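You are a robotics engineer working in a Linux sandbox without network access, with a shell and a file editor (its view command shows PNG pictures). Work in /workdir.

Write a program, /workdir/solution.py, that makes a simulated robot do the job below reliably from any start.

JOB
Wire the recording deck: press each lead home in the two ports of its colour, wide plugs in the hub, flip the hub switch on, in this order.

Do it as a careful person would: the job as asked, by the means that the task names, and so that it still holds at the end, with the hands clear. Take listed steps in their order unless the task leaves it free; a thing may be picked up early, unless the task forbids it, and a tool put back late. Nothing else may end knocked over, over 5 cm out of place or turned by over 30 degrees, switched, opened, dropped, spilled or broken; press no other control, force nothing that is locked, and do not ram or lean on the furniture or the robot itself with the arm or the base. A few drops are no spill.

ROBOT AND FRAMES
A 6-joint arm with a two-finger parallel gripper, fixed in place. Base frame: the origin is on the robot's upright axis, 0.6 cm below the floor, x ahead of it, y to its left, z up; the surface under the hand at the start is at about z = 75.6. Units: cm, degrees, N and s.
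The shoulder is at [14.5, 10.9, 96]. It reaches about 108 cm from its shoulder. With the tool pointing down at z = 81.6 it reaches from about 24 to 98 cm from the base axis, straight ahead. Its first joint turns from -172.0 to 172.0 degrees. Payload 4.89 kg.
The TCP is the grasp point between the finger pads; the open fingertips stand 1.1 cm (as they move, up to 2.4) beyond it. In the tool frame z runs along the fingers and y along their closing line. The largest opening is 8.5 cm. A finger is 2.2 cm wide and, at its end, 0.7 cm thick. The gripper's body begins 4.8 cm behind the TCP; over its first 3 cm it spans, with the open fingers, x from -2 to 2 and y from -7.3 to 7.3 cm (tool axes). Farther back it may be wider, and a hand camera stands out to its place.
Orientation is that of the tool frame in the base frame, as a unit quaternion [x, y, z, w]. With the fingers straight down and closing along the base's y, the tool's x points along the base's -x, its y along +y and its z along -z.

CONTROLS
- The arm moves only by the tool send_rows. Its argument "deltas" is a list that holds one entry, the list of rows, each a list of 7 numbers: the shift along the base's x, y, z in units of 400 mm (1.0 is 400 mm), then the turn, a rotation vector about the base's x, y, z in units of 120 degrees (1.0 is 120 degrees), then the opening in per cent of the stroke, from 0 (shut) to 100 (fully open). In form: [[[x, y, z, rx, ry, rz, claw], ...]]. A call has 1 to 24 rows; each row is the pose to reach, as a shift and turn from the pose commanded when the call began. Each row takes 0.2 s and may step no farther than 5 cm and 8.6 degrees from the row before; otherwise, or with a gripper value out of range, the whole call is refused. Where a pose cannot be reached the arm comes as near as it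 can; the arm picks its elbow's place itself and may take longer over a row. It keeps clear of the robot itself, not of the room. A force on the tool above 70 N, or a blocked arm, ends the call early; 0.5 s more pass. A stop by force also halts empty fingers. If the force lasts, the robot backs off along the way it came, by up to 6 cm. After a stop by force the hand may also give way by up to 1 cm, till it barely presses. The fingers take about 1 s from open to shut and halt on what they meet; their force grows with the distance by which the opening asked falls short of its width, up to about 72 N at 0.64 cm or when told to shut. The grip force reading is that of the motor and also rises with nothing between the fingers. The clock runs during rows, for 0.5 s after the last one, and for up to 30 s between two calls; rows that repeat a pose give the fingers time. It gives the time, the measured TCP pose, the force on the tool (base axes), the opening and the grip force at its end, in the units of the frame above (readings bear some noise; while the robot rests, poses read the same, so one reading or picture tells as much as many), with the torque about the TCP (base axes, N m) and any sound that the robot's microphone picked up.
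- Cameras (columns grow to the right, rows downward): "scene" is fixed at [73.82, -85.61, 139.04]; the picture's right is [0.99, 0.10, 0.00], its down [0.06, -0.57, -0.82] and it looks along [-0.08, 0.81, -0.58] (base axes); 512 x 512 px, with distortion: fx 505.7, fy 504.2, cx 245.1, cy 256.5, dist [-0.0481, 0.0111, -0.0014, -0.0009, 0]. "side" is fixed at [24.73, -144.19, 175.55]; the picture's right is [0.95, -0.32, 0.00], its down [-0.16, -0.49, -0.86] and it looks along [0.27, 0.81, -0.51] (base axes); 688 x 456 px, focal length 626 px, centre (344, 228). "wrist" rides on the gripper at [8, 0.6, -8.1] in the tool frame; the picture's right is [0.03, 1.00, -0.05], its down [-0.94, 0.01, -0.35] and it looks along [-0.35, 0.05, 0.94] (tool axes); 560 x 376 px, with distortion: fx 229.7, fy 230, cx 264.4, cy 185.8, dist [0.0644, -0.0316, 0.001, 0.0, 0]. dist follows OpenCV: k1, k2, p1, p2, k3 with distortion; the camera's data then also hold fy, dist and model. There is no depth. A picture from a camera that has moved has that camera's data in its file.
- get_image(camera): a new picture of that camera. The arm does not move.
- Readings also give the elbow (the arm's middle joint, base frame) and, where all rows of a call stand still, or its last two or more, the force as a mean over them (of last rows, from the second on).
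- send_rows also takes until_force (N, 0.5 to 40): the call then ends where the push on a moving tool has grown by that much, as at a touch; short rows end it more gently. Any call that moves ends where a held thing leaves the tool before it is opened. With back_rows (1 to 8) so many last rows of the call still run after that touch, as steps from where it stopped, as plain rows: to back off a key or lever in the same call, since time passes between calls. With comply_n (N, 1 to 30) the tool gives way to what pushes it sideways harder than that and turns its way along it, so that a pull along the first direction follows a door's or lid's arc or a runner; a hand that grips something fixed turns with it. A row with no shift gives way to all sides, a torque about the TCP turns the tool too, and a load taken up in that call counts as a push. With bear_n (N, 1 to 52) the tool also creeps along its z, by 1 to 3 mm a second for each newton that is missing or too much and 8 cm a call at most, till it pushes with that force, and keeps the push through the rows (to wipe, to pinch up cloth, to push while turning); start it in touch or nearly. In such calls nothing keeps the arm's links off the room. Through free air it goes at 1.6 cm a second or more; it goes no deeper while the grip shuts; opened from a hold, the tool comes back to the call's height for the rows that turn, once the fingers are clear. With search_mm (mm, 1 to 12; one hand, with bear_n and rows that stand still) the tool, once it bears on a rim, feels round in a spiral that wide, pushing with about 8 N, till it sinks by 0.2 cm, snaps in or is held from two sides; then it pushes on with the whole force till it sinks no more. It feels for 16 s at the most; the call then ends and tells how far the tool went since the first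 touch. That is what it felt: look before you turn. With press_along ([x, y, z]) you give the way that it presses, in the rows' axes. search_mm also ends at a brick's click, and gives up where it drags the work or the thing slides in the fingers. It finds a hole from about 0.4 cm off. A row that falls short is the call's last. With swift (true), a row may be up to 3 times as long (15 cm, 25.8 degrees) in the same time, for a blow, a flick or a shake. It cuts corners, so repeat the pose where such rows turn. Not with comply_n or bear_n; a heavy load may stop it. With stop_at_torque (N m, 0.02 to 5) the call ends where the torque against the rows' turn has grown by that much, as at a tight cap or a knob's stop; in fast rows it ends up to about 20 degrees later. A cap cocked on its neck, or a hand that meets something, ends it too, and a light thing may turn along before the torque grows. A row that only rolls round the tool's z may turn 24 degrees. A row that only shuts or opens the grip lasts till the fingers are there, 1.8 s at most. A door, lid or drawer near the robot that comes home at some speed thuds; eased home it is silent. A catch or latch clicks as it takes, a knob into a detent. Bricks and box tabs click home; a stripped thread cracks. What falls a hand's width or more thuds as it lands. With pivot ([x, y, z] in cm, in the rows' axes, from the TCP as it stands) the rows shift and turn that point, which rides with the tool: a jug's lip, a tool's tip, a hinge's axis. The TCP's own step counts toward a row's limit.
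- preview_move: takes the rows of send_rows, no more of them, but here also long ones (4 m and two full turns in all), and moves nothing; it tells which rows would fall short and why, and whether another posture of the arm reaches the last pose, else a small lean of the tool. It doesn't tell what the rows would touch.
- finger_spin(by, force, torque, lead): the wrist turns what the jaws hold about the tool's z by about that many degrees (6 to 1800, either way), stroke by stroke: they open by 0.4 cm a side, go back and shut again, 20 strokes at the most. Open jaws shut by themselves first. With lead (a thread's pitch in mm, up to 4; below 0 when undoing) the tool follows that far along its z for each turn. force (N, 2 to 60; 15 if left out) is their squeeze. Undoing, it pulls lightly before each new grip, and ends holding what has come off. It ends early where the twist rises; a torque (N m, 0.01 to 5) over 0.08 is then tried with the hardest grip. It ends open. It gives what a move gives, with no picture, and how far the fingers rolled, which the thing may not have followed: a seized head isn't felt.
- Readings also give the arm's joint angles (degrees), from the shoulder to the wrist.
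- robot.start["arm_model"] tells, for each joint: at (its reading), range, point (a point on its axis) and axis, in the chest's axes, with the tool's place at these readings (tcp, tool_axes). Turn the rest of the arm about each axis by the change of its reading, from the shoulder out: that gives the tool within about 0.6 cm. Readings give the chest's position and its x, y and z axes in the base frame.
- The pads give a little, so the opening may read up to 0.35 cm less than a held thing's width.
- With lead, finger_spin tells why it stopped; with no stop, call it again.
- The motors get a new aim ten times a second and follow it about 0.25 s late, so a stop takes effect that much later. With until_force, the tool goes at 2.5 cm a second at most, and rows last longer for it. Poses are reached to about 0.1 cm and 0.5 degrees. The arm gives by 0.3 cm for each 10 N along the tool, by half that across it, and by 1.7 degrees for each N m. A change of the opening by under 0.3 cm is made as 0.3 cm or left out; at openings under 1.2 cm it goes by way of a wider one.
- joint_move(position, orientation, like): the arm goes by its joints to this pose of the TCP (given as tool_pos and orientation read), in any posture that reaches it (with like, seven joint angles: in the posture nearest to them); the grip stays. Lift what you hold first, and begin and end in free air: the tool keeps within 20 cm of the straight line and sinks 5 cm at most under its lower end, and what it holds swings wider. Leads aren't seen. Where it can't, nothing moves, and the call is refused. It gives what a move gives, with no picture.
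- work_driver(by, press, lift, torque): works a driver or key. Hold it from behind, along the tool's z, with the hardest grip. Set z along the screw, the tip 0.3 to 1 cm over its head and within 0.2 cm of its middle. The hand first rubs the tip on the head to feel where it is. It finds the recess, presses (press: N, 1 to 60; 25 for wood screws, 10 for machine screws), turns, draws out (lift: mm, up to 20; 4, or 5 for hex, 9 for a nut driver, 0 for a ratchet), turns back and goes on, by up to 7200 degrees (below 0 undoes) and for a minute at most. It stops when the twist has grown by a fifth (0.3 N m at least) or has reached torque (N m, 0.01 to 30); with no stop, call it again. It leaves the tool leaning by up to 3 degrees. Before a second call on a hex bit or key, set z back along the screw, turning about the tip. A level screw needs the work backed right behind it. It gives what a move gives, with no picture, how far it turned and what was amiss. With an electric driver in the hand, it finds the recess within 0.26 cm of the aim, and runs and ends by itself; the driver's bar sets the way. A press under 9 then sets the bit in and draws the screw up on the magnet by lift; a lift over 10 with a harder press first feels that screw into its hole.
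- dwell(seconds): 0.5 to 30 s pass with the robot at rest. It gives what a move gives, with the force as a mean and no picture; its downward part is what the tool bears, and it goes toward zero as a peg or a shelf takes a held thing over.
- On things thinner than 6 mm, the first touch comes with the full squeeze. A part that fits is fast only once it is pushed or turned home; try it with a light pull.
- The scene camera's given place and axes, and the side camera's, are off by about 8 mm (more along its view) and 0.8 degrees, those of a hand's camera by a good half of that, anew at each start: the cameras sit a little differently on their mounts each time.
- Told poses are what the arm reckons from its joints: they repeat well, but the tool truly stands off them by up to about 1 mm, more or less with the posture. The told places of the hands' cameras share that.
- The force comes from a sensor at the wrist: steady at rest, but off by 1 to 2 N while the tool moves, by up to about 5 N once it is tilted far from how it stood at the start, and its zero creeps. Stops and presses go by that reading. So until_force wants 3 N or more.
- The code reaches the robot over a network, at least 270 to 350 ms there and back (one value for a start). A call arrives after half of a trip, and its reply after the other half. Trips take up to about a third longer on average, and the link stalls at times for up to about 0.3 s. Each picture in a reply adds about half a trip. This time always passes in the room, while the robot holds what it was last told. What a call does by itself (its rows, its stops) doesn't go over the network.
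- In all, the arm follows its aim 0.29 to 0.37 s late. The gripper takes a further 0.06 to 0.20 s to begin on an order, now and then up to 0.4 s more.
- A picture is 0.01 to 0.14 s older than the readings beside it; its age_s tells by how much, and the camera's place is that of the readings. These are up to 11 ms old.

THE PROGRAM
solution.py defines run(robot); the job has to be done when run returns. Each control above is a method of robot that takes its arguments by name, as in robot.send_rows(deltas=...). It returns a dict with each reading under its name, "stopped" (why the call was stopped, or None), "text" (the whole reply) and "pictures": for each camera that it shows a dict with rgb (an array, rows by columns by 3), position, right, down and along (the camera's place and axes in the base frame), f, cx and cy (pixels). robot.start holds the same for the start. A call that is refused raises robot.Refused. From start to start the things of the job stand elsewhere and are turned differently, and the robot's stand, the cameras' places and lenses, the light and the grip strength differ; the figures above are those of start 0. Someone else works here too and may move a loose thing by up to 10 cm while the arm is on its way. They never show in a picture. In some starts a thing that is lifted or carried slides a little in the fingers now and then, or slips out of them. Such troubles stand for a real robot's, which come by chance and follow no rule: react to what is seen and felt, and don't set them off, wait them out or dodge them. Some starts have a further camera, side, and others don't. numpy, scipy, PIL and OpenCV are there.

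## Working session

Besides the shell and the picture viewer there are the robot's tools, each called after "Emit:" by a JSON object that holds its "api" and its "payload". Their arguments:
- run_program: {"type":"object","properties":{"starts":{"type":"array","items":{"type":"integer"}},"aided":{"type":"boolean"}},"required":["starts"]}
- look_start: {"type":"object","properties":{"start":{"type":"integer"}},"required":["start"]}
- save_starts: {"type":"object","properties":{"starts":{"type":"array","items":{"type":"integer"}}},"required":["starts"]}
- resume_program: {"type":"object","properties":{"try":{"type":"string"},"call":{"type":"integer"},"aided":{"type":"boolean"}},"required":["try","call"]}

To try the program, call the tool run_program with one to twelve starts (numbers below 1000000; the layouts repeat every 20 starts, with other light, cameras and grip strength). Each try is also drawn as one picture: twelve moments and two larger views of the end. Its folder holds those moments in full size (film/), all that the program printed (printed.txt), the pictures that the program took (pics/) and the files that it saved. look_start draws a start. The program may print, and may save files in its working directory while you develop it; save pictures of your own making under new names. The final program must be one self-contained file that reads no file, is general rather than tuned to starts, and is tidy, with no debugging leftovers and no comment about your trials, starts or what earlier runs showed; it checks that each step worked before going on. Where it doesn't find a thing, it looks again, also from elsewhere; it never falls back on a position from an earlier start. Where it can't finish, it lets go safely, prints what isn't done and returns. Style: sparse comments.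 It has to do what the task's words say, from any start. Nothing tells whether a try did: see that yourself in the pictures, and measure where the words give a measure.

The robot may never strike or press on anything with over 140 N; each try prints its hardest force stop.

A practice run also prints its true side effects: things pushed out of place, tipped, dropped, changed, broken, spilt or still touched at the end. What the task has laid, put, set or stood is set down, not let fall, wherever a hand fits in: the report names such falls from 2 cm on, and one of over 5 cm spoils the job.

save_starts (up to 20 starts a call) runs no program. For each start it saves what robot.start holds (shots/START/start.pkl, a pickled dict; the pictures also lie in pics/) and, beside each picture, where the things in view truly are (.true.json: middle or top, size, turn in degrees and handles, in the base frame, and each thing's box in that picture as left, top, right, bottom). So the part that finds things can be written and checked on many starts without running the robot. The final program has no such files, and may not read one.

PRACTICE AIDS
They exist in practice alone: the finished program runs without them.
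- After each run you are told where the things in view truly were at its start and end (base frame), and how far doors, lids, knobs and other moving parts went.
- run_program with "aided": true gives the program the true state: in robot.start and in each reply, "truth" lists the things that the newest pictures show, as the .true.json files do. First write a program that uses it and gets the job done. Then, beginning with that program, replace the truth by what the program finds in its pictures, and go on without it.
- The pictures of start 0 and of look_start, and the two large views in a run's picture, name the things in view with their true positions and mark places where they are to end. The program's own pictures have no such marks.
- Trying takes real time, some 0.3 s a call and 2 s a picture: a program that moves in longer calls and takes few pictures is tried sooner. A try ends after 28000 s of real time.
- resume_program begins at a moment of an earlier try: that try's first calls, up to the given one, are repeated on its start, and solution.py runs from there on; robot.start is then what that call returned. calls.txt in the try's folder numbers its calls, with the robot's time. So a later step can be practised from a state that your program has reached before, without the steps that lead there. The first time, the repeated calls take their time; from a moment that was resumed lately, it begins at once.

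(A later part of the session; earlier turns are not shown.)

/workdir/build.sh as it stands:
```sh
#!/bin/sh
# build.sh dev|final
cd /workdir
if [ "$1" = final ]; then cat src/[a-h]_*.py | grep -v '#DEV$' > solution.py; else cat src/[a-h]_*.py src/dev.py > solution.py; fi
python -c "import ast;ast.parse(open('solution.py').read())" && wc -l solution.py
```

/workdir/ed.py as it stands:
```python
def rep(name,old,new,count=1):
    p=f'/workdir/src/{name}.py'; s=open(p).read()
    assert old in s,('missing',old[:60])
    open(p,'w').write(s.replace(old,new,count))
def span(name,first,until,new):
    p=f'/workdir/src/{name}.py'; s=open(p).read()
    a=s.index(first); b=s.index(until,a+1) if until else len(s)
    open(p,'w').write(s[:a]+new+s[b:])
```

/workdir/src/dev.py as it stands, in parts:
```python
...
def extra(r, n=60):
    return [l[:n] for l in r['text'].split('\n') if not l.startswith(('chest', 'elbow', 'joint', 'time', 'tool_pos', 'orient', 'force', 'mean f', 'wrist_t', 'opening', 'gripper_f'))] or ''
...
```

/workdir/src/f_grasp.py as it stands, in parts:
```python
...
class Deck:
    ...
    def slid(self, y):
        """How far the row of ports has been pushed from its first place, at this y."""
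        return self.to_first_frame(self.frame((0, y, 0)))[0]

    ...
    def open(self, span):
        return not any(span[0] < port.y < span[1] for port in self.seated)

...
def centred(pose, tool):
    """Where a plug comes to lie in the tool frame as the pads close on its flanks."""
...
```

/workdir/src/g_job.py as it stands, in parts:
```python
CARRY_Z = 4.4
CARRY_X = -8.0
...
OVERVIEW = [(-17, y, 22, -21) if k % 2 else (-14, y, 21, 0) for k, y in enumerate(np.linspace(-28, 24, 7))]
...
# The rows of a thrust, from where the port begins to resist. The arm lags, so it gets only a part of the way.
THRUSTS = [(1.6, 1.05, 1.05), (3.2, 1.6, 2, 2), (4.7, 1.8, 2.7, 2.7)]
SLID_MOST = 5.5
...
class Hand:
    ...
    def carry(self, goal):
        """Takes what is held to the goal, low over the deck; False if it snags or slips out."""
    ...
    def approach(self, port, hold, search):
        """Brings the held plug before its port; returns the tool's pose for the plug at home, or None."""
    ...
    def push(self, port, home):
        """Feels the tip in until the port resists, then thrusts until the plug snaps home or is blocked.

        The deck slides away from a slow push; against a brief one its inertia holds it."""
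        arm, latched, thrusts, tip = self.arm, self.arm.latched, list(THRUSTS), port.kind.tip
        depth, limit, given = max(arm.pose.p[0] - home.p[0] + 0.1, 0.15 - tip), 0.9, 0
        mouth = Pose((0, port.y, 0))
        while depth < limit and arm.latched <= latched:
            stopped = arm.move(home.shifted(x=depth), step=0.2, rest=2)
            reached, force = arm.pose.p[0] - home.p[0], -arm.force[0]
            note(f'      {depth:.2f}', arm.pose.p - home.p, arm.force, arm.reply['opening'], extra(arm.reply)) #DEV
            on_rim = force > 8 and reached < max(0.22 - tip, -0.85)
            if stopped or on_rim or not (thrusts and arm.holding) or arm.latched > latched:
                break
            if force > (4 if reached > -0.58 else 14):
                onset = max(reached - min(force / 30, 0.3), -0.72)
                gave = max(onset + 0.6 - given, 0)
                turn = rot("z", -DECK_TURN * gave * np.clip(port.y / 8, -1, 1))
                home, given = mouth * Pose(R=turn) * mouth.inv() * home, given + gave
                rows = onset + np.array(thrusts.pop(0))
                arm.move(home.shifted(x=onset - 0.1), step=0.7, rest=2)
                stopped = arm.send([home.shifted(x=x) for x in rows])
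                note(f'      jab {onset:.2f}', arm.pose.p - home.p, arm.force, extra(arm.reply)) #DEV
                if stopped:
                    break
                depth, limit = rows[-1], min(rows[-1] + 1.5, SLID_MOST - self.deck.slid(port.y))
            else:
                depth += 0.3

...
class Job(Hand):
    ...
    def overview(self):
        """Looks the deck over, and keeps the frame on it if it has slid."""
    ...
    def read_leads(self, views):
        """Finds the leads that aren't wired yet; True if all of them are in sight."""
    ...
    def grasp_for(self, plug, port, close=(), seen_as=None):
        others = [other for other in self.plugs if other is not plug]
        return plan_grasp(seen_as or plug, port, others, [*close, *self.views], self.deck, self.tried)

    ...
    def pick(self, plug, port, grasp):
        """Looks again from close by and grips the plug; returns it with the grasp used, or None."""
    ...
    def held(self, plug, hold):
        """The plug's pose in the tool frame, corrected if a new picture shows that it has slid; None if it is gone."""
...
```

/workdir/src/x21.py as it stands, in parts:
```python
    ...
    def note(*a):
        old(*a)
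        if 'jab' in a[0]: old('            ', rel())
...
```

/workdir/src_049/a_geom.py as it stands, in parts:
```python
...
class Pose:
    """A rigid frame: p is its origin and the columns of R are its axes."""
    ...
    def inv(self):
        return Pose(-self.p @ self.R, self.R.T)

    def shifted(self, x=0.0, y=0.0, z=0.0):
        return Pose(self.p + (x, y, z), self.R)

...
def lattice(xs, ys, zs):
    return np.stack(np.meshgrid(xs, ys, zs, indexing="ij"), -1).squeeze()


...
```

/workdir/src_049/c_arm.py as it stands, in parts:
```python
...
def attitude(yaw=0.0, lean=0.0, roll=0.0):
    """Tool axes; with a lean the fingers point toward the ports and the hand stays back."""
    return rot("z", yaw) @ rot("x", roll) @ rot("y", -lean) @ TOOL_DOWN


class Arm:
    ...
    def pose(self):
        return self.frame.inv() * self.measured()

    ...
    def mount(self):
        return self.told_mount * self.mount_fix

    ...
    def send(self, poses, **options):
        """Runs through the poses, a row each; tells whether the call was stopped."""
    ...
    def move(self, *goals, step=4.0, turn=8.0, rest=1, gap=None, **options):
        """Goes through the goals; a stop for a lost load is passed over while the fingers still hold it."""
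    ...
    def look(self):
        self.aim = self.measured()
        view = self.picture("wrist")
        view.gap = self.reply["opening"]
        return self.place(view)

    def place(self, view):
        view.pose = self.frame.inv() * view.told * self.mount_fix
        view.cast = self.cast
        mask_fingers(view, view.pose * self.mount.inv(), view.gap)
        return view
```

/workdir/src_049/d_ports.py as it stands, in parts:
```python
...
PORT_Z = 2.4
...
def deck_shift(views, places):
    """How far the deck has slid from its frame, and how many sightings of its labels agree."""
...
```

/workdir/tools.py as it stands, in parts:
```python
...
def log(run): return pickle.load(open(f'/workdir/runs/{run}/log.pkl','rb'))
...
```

View /workdir/tmp/a.png

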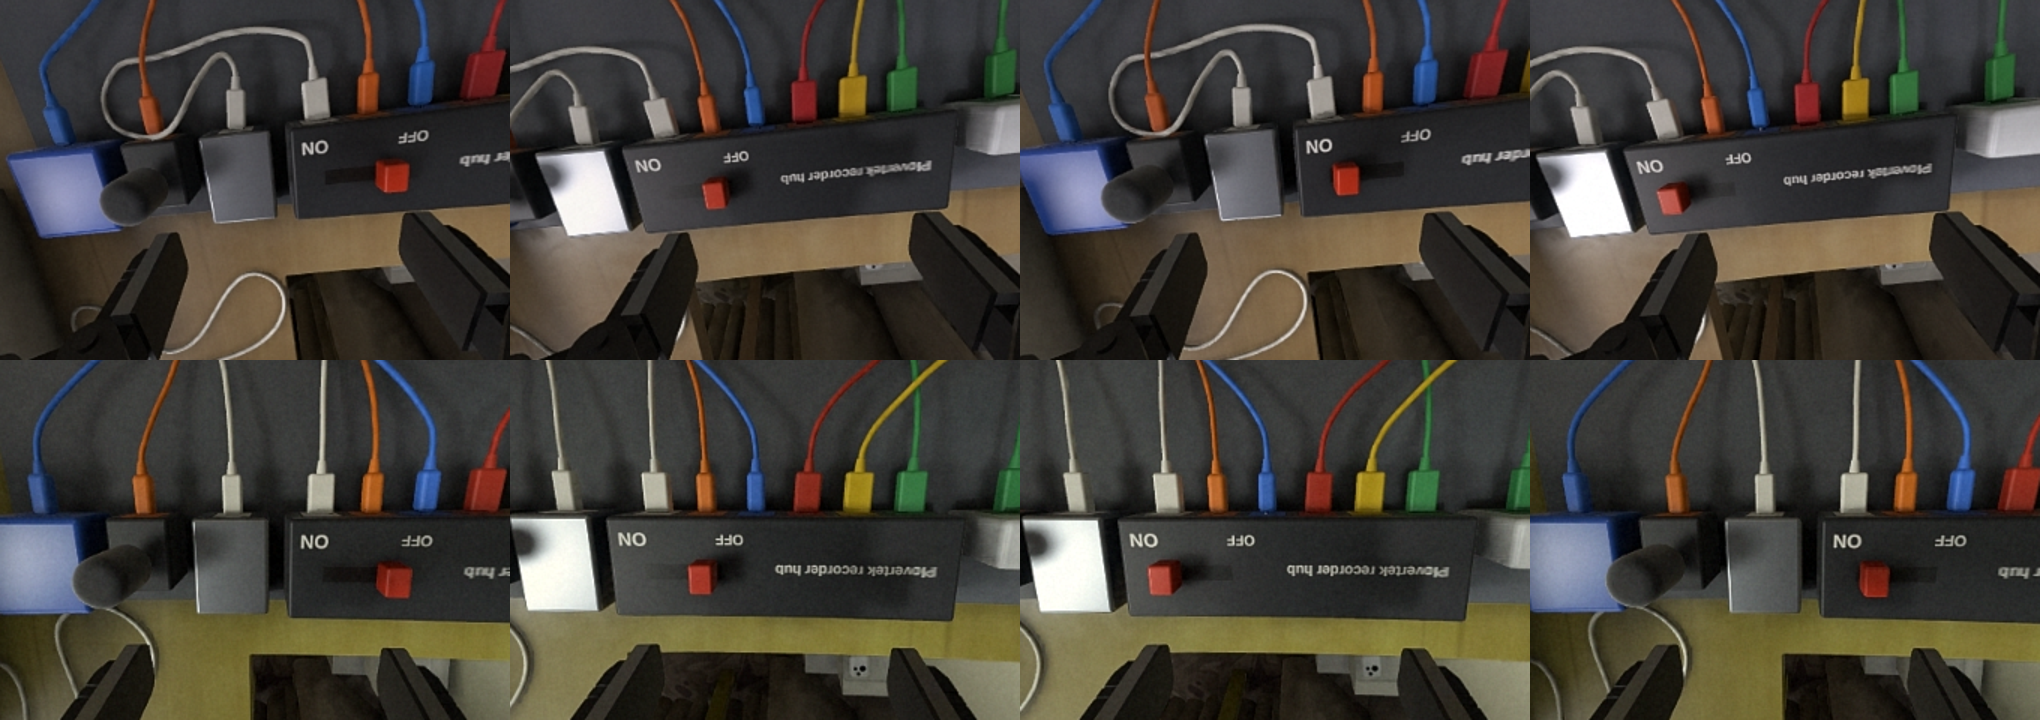

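```bash
cd /workdir && cat > t23.py <<'E'
import glob,re,sys,numpy as np
np.set_printoptions(precision=2,suppress=True,linewidth=200)
rows=[]
for d in sorted(sum((glob.glob(f'runs/{k}*') for k in sys.argv[2:]),[])):
    t=open(d+'/notes.txt').read()
    for r in re.split(r'\nround ',t)[1:]:
        m=re.search(r'-> (\w+) (\w+) to (\S+)',r)
        if not m or 'jab' not in r: continue
        P=[(float(a),np.array(b.split(),float),np.array(c.split(),float)) for a,b,c in re.findall(r'\n      (-?\d\S*) \[(.*?)\] \[(.*?)\]',r.split('jab')[0])]
        j=re.search(r'jab \S+ \[(.*?)\] \[(.*?)\]',r)
        rows.append((round(float(m[3])),r.count('jab'),'snap' in r,d[5:],r.split()[2],P,np.array(j[1].split(),float),np.array(j[2].split(),float),re.search(r'shut \S+ (\S+)',r)[1]))
from collections import defaultdict
S=defaultdict(list)
for r in rows: S[r[0]].append(r)
for y in sorted(S):
    R=S[y]; dz=np.array([r[5][-1][2]-r[5][0][2] for r in R])
    print(y,len(R),'first ok',sum(r[1]==1 for r in R),'fail',sum(not r[2] for r in R),'dF mean',dz.mean(0),'sd',dz.std(0))
for y in map(int,sys.argv[1].split(',')):
  print(y)
  for r in sorted(S[y],key=lambda r:r[1]):
    z=r[5][0][2]
    print(r[1],int(r[2]),r[3][-2:],r[8],' '.join(f'{p[0]:.2f}:{-(f-z)[0]:.0f}({(f-z)[1]:+.0f},{(f-z)[2]:+.0f})' for _,p,f in r[5][1:]),'|',f'{r[6][0]:.2f}:{-(r[7]-z)[0]:.0f}')
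E
python t23.py -20,-5,-27 045 049 057 2>&1 | cut -c1-150
```

```text
-27 24 first ok 12 fail 5 dF mean [-6.6  -0.3   0.81] sd [0.95 1.1  0.99]
-20 24 first ok 10 fail 8 dF mean [-7.23 -0.58  1.31] sd [2.61 1.19 1.35]
-14 22 first ok 20 fail 0 dF mean [-6.56  0.06  1.32] sd [1.86 0.65 1.36]
-8 22 first ok 18 fail 0 dF mean [-6.56 -0.58  1.04] sd [1.53 0.94 0.82]
-5 22 first ok 22 fail 0 dF mean [-6.6  -0.94 -0.  ] sd [2.24 1.14 1.45]
-2 22 first ok 20 fail 1 dF mean [-6.78 -1.    0.27] sd [1.58 1.08 1.29]
2 18 first ok 16 fail 0 dF mean [-7.47 -0.45  1.08] sd [1.41 0.93 0.7 ]
5 24 first ok 22 fail 0 dF mean [-7.59 -0.66  1.34] sd [2.15 0.71 1.17]
8 24 first ok 23 fail 0 dF mean [-7.56 -0.73  1.42] sd [1.35 0.68 0.93]
14 24 first ok 23 fail 0 dF mean [-5.07 -0.24  0.5 ] sd [1.49 0.54 0.77]
21 25 first ok 18 fail 2 dF mean [-5.41 -0.61  0.84] sd [2.06 0.7  1.02]
27 1 first ok 0 fail 1 dF mean [-1.3  -1.73  3.12] sd [0. 0. 0.]
28 27 first ok 13 fail 10 dF mean [-5.29 -0.43  0.4 ] sd [1.87 0.71 1.25]
-20
1 1 34 65.9 -1.10:1(-1,+0) -0.85:3(-0,+1) -0.53:4(-2,+2) | 0.11:11
1 1 35 64.4 -1.11:-0(-0,+0) -0.82:4(+2,+1) -0.50:4(+2,+1) -0.35:7(+2,+1) | 0.28:7
1 1 36 59.4 -1.12:1(-0,-0) -0.87:3(-1,-0) -0.60:3(-0,+0) -0.40:7(+0,+1) | 0.19:6
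1 1 41 40.9 -1.07:1(+0,-1) -0.92:4(-1,-2) -0.66:5(-1,-0) -0.45:11(-0,-1) | 0.04:11
1 1 43 95.1 -1.05:1(-1,-1) -0.75:2(-0,-0) -0.49:3(-1,-1) -0.32:6(-1,+1) | 0.15:16
1 1 45 26.1 -1.15:4(+1,+1) -0.81:5(+0,+2) -0.53:5(-0,+3) -0.36:10(+1,+4) | 0.30:8
1 1 48 54.0 -1.16:1(-1,-0) -0.94:4(-1,+1) -0.64:4(-1,+0) -0.47:9(-1,+1) | 0.04:8
1 1 52 83.6 -1.04:1(-2,-0) -0.78:3(-2,+1) -0.56:4(-2,+1) -0.34:8(-2,+2) | 0.09:13
1 1 53 65.0 -1.10:0(-0,+0) -0.85:1(+0,-1) -0.59:2(-1,-1) -0.30:5(-1,-0) | 0.26:12
1 1 54 58.7 -1.08:0(-1,-1) -0.95:4(-2,+0) -0.58:4(-1,+1) -0.44:9(-2,+2) | 0.08:8
2 1 44 39.8 -1.12:0(-0,-0) -0.84:2(-0,-1) -0.57:4(-2,+0) | 0.26:1
2 1 51 55.5 -1.08:1(-0,-0) -0.86:5(+1,+0) -0.56:4(+0,+0) -0.42:9(+0,+1) | 0.32:-1
3 1 37 76.7 -1.06:1(-0,+0) -0.90:5(-0,+2) -0.57:5(-0,+3) | 0.31:1
3 0 49 50.9 -1.06:1(-1,-0) -0.91:5(-1,+0) -0.55:5(-2,-1) | 0.50:-3
3 0 49 50.6 -1.12:2(-1,+0) -0.99:6(-2,+0) -0.66:5(-4,-0) -0.34:7(-2,+0) | 0.45:-2
3 0 50 28.7 -1.05:0(-0,+0) -0.82:4(-0,+0) -0.66:9(-1,+2) -0.52:12(-1,+2) | 0.26:4
3 0 52 83.9 -1.03:0(-2,-0) -0.82:3(-1,-0) -0.53:3(-1,+2) -0.46:9(-2,+1) | -0.00:13
3 0 54 58.5 -1.09:1(-0,+0) -0.87:4(-0,+1) -0.57:5(-0,+3) | 0.36:0
3 0 55 45.4 -1.07:1(-1,+1) -0.89:7(+1,+3) -0.61:7(-0,+3) -0.54:14(+1,+4) | 0.22:5
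4 0 32 29.9 -1.04:1(-1,+0) -0.82:2(-0,-0) -0.47:3(-0,+1) -0.26:6(-1,-0) | 0.74:-3
4 1 33 64.2 -1.08:-0(+0,+0) -0.85:4(-0,+3) -0.55:5(+1,+3) | 0.39:-1
4 1 40 71.6 -1.04:-0(+0,-0) -0.87:4(+1,+0) -0.58:5(+1,+2) | 0.33:2
4 1 42 45.0 -1.09:1(-1,-1) -0.83:5(+0,+0) -0.56:3(-1,-0) | 0.35:-2
5 0 46 94.2 -1.08:0(+0,-1) -0.81:4(+1,+1) -0.46:4(+1,+1) -0.32:7(+1,+2) | 0.49:5
-5
1 1 32 29.9 -1.11:1(-1,+2) -0.89:3(-1,+4) -0.55:2(-1,+4) -0.33:5(-1,+4) | 0.61:0
1 1 33 65.1 -1.03:0(+0,-0) -0.87:3(-0,-0) -0.55:4(+0,+1) | 0.14:8
1 1 34 65.8 -1.01:1(-1,-0) -0.84:5(-1,+1) -0.58:5(-1,+1) -0.39:9(-0,+1) | 0.13:10
1 1 35 63.9 -1.02:0(+0,+0) -0.79:3(+0,+0) -0.57:4(+1,-0) -0.37:8(+2,+1) | 0.21:9
1 1 36 59.7 -1.09:0(+0,-0) -0.83:2(+0,-0) -0.54:3(+0,-1) | 0.09:8
1 1 37 76.5 -1.11:0(-0,+0) -0.85:4(-0,+0) -0.59:5(-0,+2) -0.45:8(-2,+2) | 0.17:6
1 1 40 71.6 -1.08:1(-2,+0) -0.94:5(-3,+1) -0.57:7(-2,+1) | 0.07:11
1 1 41 40.6 -1.15:2(-2,-2) -0.96:5(-1,-2) -0.66:5(-1,-2) -0.49:10(-3,-1) | 0.02:9
1 1 42 44.7 -1.07:0(-0,-0) -0.86:3(-0,+0) -0.57:3(-1,-0) -0.37:8(-1,+1) | 0.42:0
1 1 43 94.9 -1.06:1(+1,-1) -0.75:2(-1,-0) -0.50:3(-0,+0) -0.28:6(-0,+1) | 0.13:17
1 1 44 39.4 -1.04:0(-0,-1) -0.83:2(-2,-0) -0.50:3(-1,-0) | 0.27:8
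1 1 45 25.9 -1.10:0(-0,-0) -0.85:2(-0,-1) -0.54:4(+0,-0) -0.37:7(+0,+0) | 0.26:9
1 1 46 93.7 -1.15:2(-0,-1) -0.88:4(-2,-2) -0.57:3(-2,-3) -0.38:7(-2,-1) | 0.28:8
1 1 47 74.6 -1.07:2(-1,-1) -0.89:4(-0,-1) -0.51:4(-1,-3) | 0.13:9
1 1 48 55.2 -1.07:2(-1,-1) -0.90:3(-1,-2) -0.54:3(-2,-3) | 0.11:9
1 1 49 51.0 -1.07:2(-1,-1) -0.89:5(-3,-1) -0.54:5(-2,+0) | 0.35:1
1 1 50 28.7 -1.03:1(-1,-1) -0.86:5(-2,-1) -0.58:5(-3,+1) -0.44:9(-3,-0) | 0.01:13
1 1 51 56.0 -1.04:1(-0,-1) -0.89:4(-0,+0) -0.55:3(+1,-1) -0.41:9(+1,+0) | 0.37:1
1 1 52 83.7 -1.09:2(-2,-1) -0.82:3(-2,-0) -0.53:2(-1,+0) -0.27:6(-2,+1) | 0.11:16
1 1 53 64.7 -1.06:1(-0,-1) -0.83:3(-2,-3) -0.50:3(-1,-2) -0.31:6(-1,-2) | 0.19:13
1 1 54 58.6 -1.10:0(-0,-0) -0.80:3(-1,-1) -0.56:3(-1,-2) -0.32:7(-0,-1) | 0.21:11
1 1 55 46.0 -1.14:1(-0,-1) -0.87:5(-1,-2) -0.59:6(-1,-3) -0.46:11(-1,-0) | 0.03:11
-27
1 1 33 64.2 -0.67:5(-1,+1) -0.49:7(-2,+2) | 0.29:2
1 1 34 65.5 -0.64:3(+0,-0) -0.42:7(-2,+0) | 0.10:10
1 1 35 64.9 -0.78:6(+0,+1) -0.49:8(+1,+3) | 0.28:3
1 1 37 76.3 -0.67:3(-0,-0) -0.45:7(-0,+2) | 0.16:7
1 1 40 72.0 -0.66:5(-0,+1) -0.53:9(+0,+1) | 0.08:9
1 1 41 40.9 -0.65:3(-0,+0) -0.46:6(+0,+0) | 0.08:10
1 1 42 45.5 -0.67:2(-0,-0) -0.43:5(-0,-0) | 0.31:3
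1 1 46 93.6 -0.60:3(-0,+0) -0.43:6(-2,+1) | 0.34:4
1 1 47 74.7 -0.69:4(-0,+1) -0.50:8(-1,+2) | 0.09:9
1 1 52 83.9 -0.61:2(-1,-0) -0.45:6(-1,+1) | 0.07:10
1 1 53 65.0 -0.58:0(+0,-0) -0.32:3(+0,+0) -0.18:5(-1,+1) | 0.50:8
1 1 54 59.1 -0.63:4(-0,+0) -0.45:7(-1,+0) | 0.15:7
2 1 45 25.7 -0.66:3(+0,-0) -0.48:7(+0,-0) | 0.40:1
2 1 48 54.4 -0.68:4(-0,+0) -0.53:8(+0,+1) | -0.06:13
2 1 49 51.0 -0.61:4(-1,+1) -0.38:6(-3,+1) | 0.54:-2
2 1 50 29.1 -0.70:4(+0,+1) -0.46:7(+1,-1) | 0.05:9
2 0 51 55.9 -0.63:4(-0,+0) -0.45:8(+0,+1) | 0.42:0
2 1 51 55.7 -0.67:4(+0,-0) -0.47:7(+1,-1) | 0.44:-2
2 1 55 45.1 -0.66:4(-0,-0) -0.54:6(-1,-0) | 0.20:4
3 1 36 60.2 -0.64:1(-0,+0) -0.49:6(-0,+1) | 0.32:-2
3 0 49 50.6 -0.72:4(-0,+0) -0.42:6(-1,-0) | 0.51:-3
3 0 49 50.4 -0.67:4(-0,+0) -0.40:7(+1,+1) | 0.37:0
3 0 51 55.5 -0.62:3(+0,-0) -0.43:6(+2,+1) | 0.44:1
5 0 44 39.8 -0.63:3(+1,+1) -0.46:7(+1,+1) | 0.33:0
```

```bash
cd /workdir && python - <<'E'
from tools import *
L=log('057_start49')
out=[]
for i in range(2,len(L)-1):
    n,kw,r=L[i]
    if n!='send_rows' or r['stopped'] or 'until_force' in kw: continue
    rows=np.array(kw['deltas'][0])[:,:3]*40
    prev=[x[2] for x in L[:i] if 'tool_pos' in x[2]][-1]
    last=rows[-1]-(rows[-2] if len(rows)>1 else 0)
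    if np.linalg.norm(last)<1.2: continue
    res=np.array(prev['tool_pos'])+rows[-1]-np.array(r['tool_pos'])
    out.append((np.linalg.norm(last),res@last/np.linalg.norm(last),len(rows),r['time']-prev['time']))
out=np.array(out)
for lo,hi in((1.2,2),(2,3),(3,4.1)):
    m=(out[:,0]>lo)&(out[:,0]<=hi); print(lo,hi,m.sum(),np.median(out[m,1]),out[m,1].std())
# duration of thrust calls
for i in range(2,len(L)):
    n,kw,r=L[i]
    if n!='send_rows': continue
    rows=np.linalg.norm(np.array(kw['deltas'][0])[:,:3]*40,axis=1)
    if 3<=len(rows)<=4 and rows[0]>rows[1]+.3 and 600<i<1000: print(i,rows.round(1),round(r['time']-L[i-1][2]['time'],2),round(L[i+1][2]['time']-r['time'],2),len(L[i+1][1]['deltas'][0]),r.get('heard'),r['wrist_torque'])
E
grep -n "lever" -A28 src_038/g_job.py | sed -n 1,90p
```

```text
1.2 2 24 -0.020023249898522666 0.049742614414081336
2 3 7 -0.03431399530679947 0.020625719338674995
3 4.1 24 -0.05795168656763652 0.06010247791255988
651 [1.7 1.2 1.2] 1.6 1.6 3 None [-0.05, -0.16, 0.0]
655 [3.3 1.7 2.1 2.1] 1.8 1.7 3 None [0.04, -0.18, 0.06]
659 [4.8 1.9 2.8 2.8] 1.8 1.7 3 None [-0.14, -0.14, -0.04]
724 [1.7 1.2 1.2] 1.6 1.6 3 None [-0.06, -0.2, 0.01]
728 [3.3 1.7 2.1 2.1] 1.8 1.6 3 None [-0.04, -0.01, -0.04]
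732 [4.8 1.9 2.8 2.8] 1.8 1.7 3 None [-0.03, -0.04, 0.09]
783 [1.7 1.2 1.2] 1.7 1.6 3 None [-0.01, -0.13, 0.04]
787 [3.3 1.7 2.1 2.1] 1.9 1.6 3 None [-0.1, -0.08, 0.0]
791 [4.8 1.9 2.8 2.8] 1.8 1.6 3 None [-0.03, -0.02, 0.05]
842 [1.7 1.1 1.1] 1.5 1.7 3 None [-0.09, -0.18, 0.01]
846 [3.3 1.7 2.1 2.1] 1.8 1.4 2 snap [-0.1, -0.19, 0.0]
903 [1.7 1.1 1.1] 1.6 1.6 3 None [0.0, -0.01, 0.02]
907 [3.3 1.7 2.1 2.1] 1.8 1.6 3 None [-0.06, -0.07, -0.03]
911 [4.8 1.9 2.8 2.8] 1.8 1.6 3 None [-0.11, 0.04, -0.02]
974 [1.7 1.2 1.2] 1.6 1.6 3 None [-0.08, -0.08, -0.02]
978 [3.3 1.7 2.1 2.1] 1.9 1.4 2 snap [-0.07, -0.1, 0.0]
```

```bash
cd /workdir && cp -r src src_057 && python - <<'E'
from ed import *
rep('g_job','THRUSTS = [(1.6, 1.05, 1.05), (3.2, 1.6, 2, 2), (4.7, 1.8, 2.7, 2.7)]','THRUSTS = [(-0.1, 1.6, 1.05, 1.05), (-0.1, 3.2, 1.6, 2, 2), (-0.1, 4.7, 1.8, 2.7, 2.7)]')
rep('g_job','''                rows = onset + np.array(thrusts.pop(0))
                arm.move(home.shifted(x=onset - 0.1), step=0.7, rest=2)
                stopped = arm.send([home.shifted(x=x) for x in rows])
''','''                start, *rows = onset + np.array(thrusts.pop(0))
                arm.move(home.shifted(x=start), step=0.7, rest=2)
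                note('      back', arm.pose.p - home.p, arm.force) if start < onset - 0.2 else 0 #DEV
                stopped = arm.send([home.shifted(x=x) for x in rows], swift=bool(rows[0] - start > 4.9))
''')
E
cat > src/x22.py <<'E'
def wire2(self, plug, port, grasp):
    arm, deck = self.arm, self.deck
    plug, grasp = self.pick(plug, port, grasp)
    hold = centred(plug.pose, arm.pose)
    waiting = Pose((CARRY_X, min(port.y, 25), CARRY_Z)) * hold.inv()
    self.carry(waiting); latched = arm.latched
    places = lattice(0, [p.y for p in deck.ports], PORT_Z)
    def relocalise():
        views = []
        arm.move(arm.pose.shifted(x=-3), step=1.5, rest=0)
        for *place, lean in (OVERVIEW[4], OVERVIEW[2], OVERVIEW[1]):
            arm.move(Pose(place, attitude(0, lean)) * Pose(-arm.mount.p), step=4.5, rest=1); views.append(arm.look())
        for k in range(2):
            shift, n = deck_shift([arm.place(v) for v in views], places)
            deck.frame = arm.frame = arm.frame * shift
            if k == 0: note('   deck', shift((0, port.y, 0)) - (0, port.y, 0), round(shift.yaw, 1), n, 'slid', round(deck.slid(port.y), 1))
        arm.move(waiting, step=3, rest=1)
    for t in TRIALS:
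        THRUSTS[:] = [PROF[k] for k in t]; note('TRIAL', t)
        hold = self.held(plug, hold); home = self.approach(port, hold, False)
        self.push(port, home)
        arm.move(arm.pose); note('   rest', arm.force, extra(arm.reply))
        arm.move(home.shifted(-deck.slid(port.y) - 1), step=0.5, rest=1); note('   drawn', arm.pose.p - home.p, arm.force, extra(arm.reply))
        for k in range(4):
            o = arm.pose
            if arm.latched > latched: arm.send([o.shifted(3 + k), o.shifted(-6 - k / 1.1), o.shifted(1), o.shifted(-2), o.shifted(-2)], swift=True); note('   yank', arm.pose.p - home.p, arm.force, extra(arm.reply))
            if arm.latched > latched: arm.move(o, step=0.5)
        if arm.latched > latched: raise SystemError
        relocalise()
        if deck.slid(port.y) > 8: break
    raise SystemError
SLID_MOST = 12
PROF = dict(S=(-0.1, 1.6, 1.05, 1.05), P1=(-0.1, 3.2, 1.6, 2, 2), P2=(-0.1, 4.7, 1.8, 2.7, 2.7), B=(-2.3, 2.4, 2, 2), D=(-3, 4.5, 2, 2.5, 2.5),
            E=(-0.1, 7, 1, 3.4, 3.4), F=(-1, 3.8, 1.8, 2.4, 2.4), G=(-1, 6.2, 1, 3, 3))
TRIALS = [t.split() for t in ('B D', 'S F G', 'P1 D', 'S B D', 'S E D', 'S D D', 'S G D', 'P2 D', 'S F D', 'S B D')]
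def experiment(job):
    job.read_leads(job.overview())
    port = [p for p in job.deck.ports if p.colour == 'orange'][0]
    plug, grasp = min(((p, job.grasp_for(p, port)) for p in job.plugs if p.colour == 'orange'), key=lambda a: a[1].cost)
    wire2(job, plug, port, grasp)
E
python mkres.py x22 6 057_start49:68
```

```text
1970 solution.py
```

Emit:
{"api": "resume_program", "payload": {"try": "057_start49", "call": 67}}

```text
start 49: the program ran to its end; ended at 390 s after 144 calls; force stops 0; side effects: rd orange b is still touched; picture: runs/058_start49/film.png
truly, at the start (base frame, cm): red lead middle [71.4, -4.9, 75.8]; wide red plug middle [82.5, -4.6, 76.0], turned -81.0 degrees; narrow red plug middle [81.7, -7.7, 76.0], turned -96.0 degrees; yellow lead middle [74.2, 22.5, 75.8]; wide yellow plug middle [84.1, 25.0, 76.0], turned -100.0 degrees; narrow yellow plug middle [85.6, 18.3, 76.0], turned -102.0 degrees; green lead middle [62.6, -27.9, 75.8]; wide green plug middle [70.7, -26.1, 76.0], turned -105.0 degrees; narrow green plug middle [74.7, -26.4, 76.0], turned -63.0 degrees; white lead middle [70.4, 3.6, 75.8]; wide white plug middle [80.8, 5.3, 76.0], turned -100.0 degrees; narrow white plug middle [81.4, 0.7, 76.0], turned -115.0 degrees; orange lead middle [65.7, -15.5, 75.8]; round orange plug middle [77.5, -10.4, 76.1], turned -76.0 degrees; round orange plug middle [75.5, -20.4, 76.1], turned -82.0 degrees; blue lead middle [72.6, 11.5, 75.8]
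truly, at the end (base frame, cm): red lead middle [72.3, -6.5, 75.8]; wide red plug middle [83.2, -5.4, 76.0], turned -81.0 degrees; narrow red plug middle [83.0, -8.6, 76.0], turned -92.0 degrees; yellow lead middle [75.1, 16.5, 75.8]; wide yellow plug middle [84.8, 22.6, 76.0], turned -72.0 degrees; narrow yellow plug middle [86.3, 16.3, 76.0], turned -77.0 degrees; green lead middle [61.9, -34.3, 74.9]; wide green plug middle [65.2, -23.5, 74.8], turned -39.0 degrees; narrow green plug middle [73.7, -30.0, 76.0], turned -47.0 degrees; white lead middle [71.5, -0.3, 75.8]; wide white plug middle [81.9, 4.2, 76.0], turned -75.0 degrees; narrow white plug middle [82.4, -1.2, 76.0], turned -104.0 degrees; orange lead middle [74.4, -22.7, 76.6]; round orange plug middle [82.6, -13.1, 76.1], turned -57.0 degrees; round orange plug middle [86.1, -26.3, 80.0], turned -85.0 degrees; blue lead middle [75.0, 6.5, 75.8]
EXC
```

```bash
cd /workdir; for r in 058_start49; do grep -v '^   [wnr][A-Z](\|seat \|shift\|^      -1\.\|^      -0.75\|^  File\|^    ' runs/$r/notes.txt | cut -c1-150 | head -12;  grep 'TRIAL\|jab\|back\|rest\|drawn\|yank\|deck\|^      [0-9]' runs/$r/notes.txt | cut -c1-130; done
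```

```text
frame [84.71 -4.37 75.54] -10.0 [ 7.02 -0.17 -7.47] b-27.21 o-20.50 w-14.50 w-8.50 o-5.09 b-1.70 r1.70 y5.10 g8.50 g14.49 y20.98 r27.47
   close [-0.03 -0.01  0.  ] -1 0.85
   grasp cost 0.00 firm True body True gap 2.24 [-0.45 -0.    0.22] skew 0 lean 8 z 0.55 
   landed [ 0.01  0.05 -0.  ] 
   shut 1.2 50.4 
   carried [-0.47 -0.02  0.37] 1.2 
TRIAL ['B', 'D']
   held [0.01 0.02 0.  ] pitch 0.1 score 0.57 kept 0.57 
   rest [-4.77  1.7  -0.1 ] 
   drawn [-0.71 -0.11 -0.08] [ 6.17 -0.44 -3.3 ] 
   yank [-2.65 -0.14 -0.11] [-0.   0.   0.1] ['heard: pop']
   deck [-0.63 -0.1   0.  ] -0.7 8 slid -0.6
TRIAL ['B', 'D']
      back [-2.97 -0.01 -0.05] [0.02 0.03 0.21]
      jab -0.72 [ 1.34  0.02 -0.07] [-3.08  0.78 -0.3 ] ['heard: snap']
   rest [-4.77  1.7  -0.1 ] 
   drawn [-0.71 -0.11 -0.08] [ 6.17 -0.44 -3.3 ] 
   yank [-2.65 -0.14 -0.11] [-0.   0.   0.1] ['heard: pop']
   deck [-0.63 -0.1   0.  ] -0.7 8 slid -0.6
TRIAL ['S', 'F', 'G']
      jab -0.71 [ 0.45  0.   -0.16] [ 0.99  0.69 -3.5 ] 
      0.34 [ 0.44  0.   -0.16] [ 0.82  0.76 -3.51] 1.2 
      0.64 [ 0.45  0.   -0.14] [-8.08  0.43 -1.58] 1.2 
      back [-0.79 -0.01  0.02] [-0.29 -0.02  0.07]
      jab 0.18 [ 2.49 -0.   -0.13] [-4.04 -1.27 -0.6 ] 
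      2.58 [ 2.49 -0.   -0.14] [-4.07 -1.32 -0.6 ] 1.2 
      back [ 1.51 -0.08 -0.16] [ 5.95 -0.34 -3.27]
      jab 2.35 [ 5.19  0.03 -0.12] [-6.49 -0.1  -0.4 ] 
      5.35 [ 5.19  0.04 -0.12] [-6.55  0.22 -0.58] 1.2 
   rest [-0.96 -0.28  0.4 ] 
   drawn [-0.44  0.02 -0.05] [-0.34 -0.37 -0.3 ] 
   deck [1.   0.02 0.  ] 0.9 13 slid 0.4
TRIAL ['P1', 'D']
      jab -0.70 [ 1.38  0.1  -0.1 ] [ 1.41  0.65 -2.1 ] ['heard: snap']
   rest [-1.83 -2.34  0.1 ] 
   drawn [-1.15  0.01 -0.11] [ 5.72  0.37 -2.7 ] 
   yank [-2.95  0.02 -0.12] [ 6.89 -0.54 -1.6 ] 
   yank [-3.06  0.09 -0.1 ] [ 6.38  0.08 -1.1 ] 
   yank [-3.46  0.16 -0.09] [-0.56  0.31  0.3 ] ['heard: pop']
   deck [-1.54  0.09  0.  ] -0.5 8 slid -1.2
TRIAL ['S', 'B', 'D']
      jab -0.69 [ 0.44  0.07 -0.16] [ 0.26  0.25 -3.6 ] 
      0.36 [ 0.44  0.07 -0.16] [ 0.77  0.67 -3.89] 1.2 
      0.66 [ 0.45  0.07 -0.14] [-7.39 -0.02 -1.47] 1.2 
      back [-2.04  0.06 -0.  ] [-1.02 -0.01  0.29]
      jab 0.21 [ 2.16  0.1  -0.18] [-4.7   0.16 -1.2 ] 
      2.21 [ 2.15  0.1  -0.18] [-4.75  0.21 -1.02] 1.2 
      back [-0.94  0.03 -0.  ] [-0.29  0.09  0.63]
      jab 1.99 [ 4.5   0.03 -0.  ] [-0.35  0.24  0.3 ] 
      4.49 [4.5  0.03 0.01] [-0.47  0.3   0.45] 1.2 
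   rest [-0.38  0.44  0.6 ] 
   drawn [ 0.21 -0.   -0.04] [-0.33  0.14  0.6 ] 
   deck [6.52 0.06 0.  ] 7.5 6 slid 5.4
TRIAL ['S', 'E', 'D']
      jab -0.68 [ 0.5   0.01 -0.18] [ 2.42 -2.39 -4.9 ] 
      0.37 [ 0.49  0.02 -0.19] [ 2.1  -1.9  -4.98] 1.2 
      0.67 [ 0.52 -0.   -0.17] [-7.27  0.23 -3.47] 1.2 
      jab 0.28 [ 3.48  0.06 -0.14] [-7.34  0.54 -3.2 ] 
      3.68 [ 3.48  0.06 -0.14] [-7.37  0.63 -2.92] 1.2 
      back [ 0.24  0.01 -0.01] [-0.46  0.27  0.35]
      jab 3.23 [ 5.78  0.04 -0.05] [-0.49 -0.12  0.2 ] 
      5.73 [ 5.78  0.04 -0.04] [-0.5  -0.2   0.16] 1.2 
   rest [-0.29 -0.11  0.2 ] 
   drawn [-6.31 -0.02 -0.04] [-0.71  0.27  0.2 ] 
   deck [7.43 0.19 0.  ] 7.8 6 slid 12.7
Traceback (most recent call last):
```

```bash
cd /workdir && ls && ls src && wc -l src/*.py && cat build.sh && diff -r src src_057
```

```text
build.sh
e1.py
e2.py
e3.py
e4.py
e5.py
e6.py
e7.py
ed.py
hd.py
hs.py
lint.py
lv.py
mkres.py
pf.py
pics
pn.py
pu.py
rd.sh
recal.py
rp.py
runs
shots
sm.py
solution.py
src
src_015
src_018
src_026
src_031
src_038
src_045
src_049
src_057
start0
t1.py
t10.py
t11.py
t12.py
t13.py
t14.py
t15.py
t16.py
t17.py
t18.py
t19.py
t2.py
t20.py
t21.py
t22.py
t23.py
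t3.py
t4.py
t5.py
t6.py
t7.py
t8.py
t9.py
th.py
tmp
tools.py
tq.py
tr.py
wj.py
a_geom.py
b_deck.py
c_arm.py
d_ports.py
dev.py
e_plugs.py
f_grasp.py
f_plan.py
g_job.py
x1.py
x10.py
x11.py
x12.py
x13.py
x14.py
x15.py
x16.py
x17.py
x18.py
x19.py
x2.py
x20.py
x21.py
x22.py
x3.py
x4.py
x5.py
x6.py
x7.py
x8.py
x9.py
   104 src/a_geom.py
    51 src/b_deck.py
    94 src/c_arm.py
   212 src/d_ports.py
    95 src/dev.py
   349 src/e_plugs.py
   310 src/f_grasp.py
    94 src/f_plan.py
   661 src/g_job.py
    47 src/x1.py
    39 src/x10.py
     9 src/x11.py
    27 src/x12.py
    29 src/x13.py
    36 src/x14.py
    40 src/x15.py
    17 src/x16.py
    59 src/x17.py
    49 src/x18.py
    61 src/x19.py
    22 src/x2.py
     9 src/x20.py
    52 src/x21.py
    40 src/x22.py
    34 src/x3.py
    29 src/x4.py
    22 src/x5.py
     6 src/x6.py
    35 src/x7.py
    26 src/x8.py
    44 src/x9.py
  2702 total
#!/bin/sh
# build.sh dev|final
cd /workdir
if [ "$1" = final ]; then cat src/[a-h]_*.py | grep -v '#DEV$' > solution.py; else cat src/[a-h]_*.py src/dev.py > solution.py; fi
python -c "import ast;ast.parse(open('solution.py').read())" && wc -l solution.py
diff -r src/g_job.py src_057/g_job.py
21c21
< THRUSTS = [(-0.1, 1.6, 1.05, 1.05), (-0.1, 3.2, 1.6, 2, 2), (-0.1, 4.7, 1.8, 2.7, 2.7)]
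---
> THRUSTS = [(1.6, 1.05, 1.05), (3.2, 1.6, 2, 2), (4.7, 1.8, 2.7, 2.7)]
219,222c219,221
<                 start, *rows = onset + np.array(thrusts.pop(0))
<                 arm.move(home.shifted(x=start), step=0.7, rest=2)
<                 note('      back', arm.pose.p - home.p, arm.force) if start < onset - 0.2 else 0 #DEV
<                 stopped = arm.send([home.shifted(x=x) for x in rows], swift=bool(rows[0] - start > 4.9))
---
>                 rows = onset + np.array(thrusts.pop(0))
>                 arm.move(home.shifted(x=onset - 0.1), step=0.7, rest=2)
>                 stopped = arm.send([home.shifted(x=x) for x in rows])
Only in src: x22.py
```

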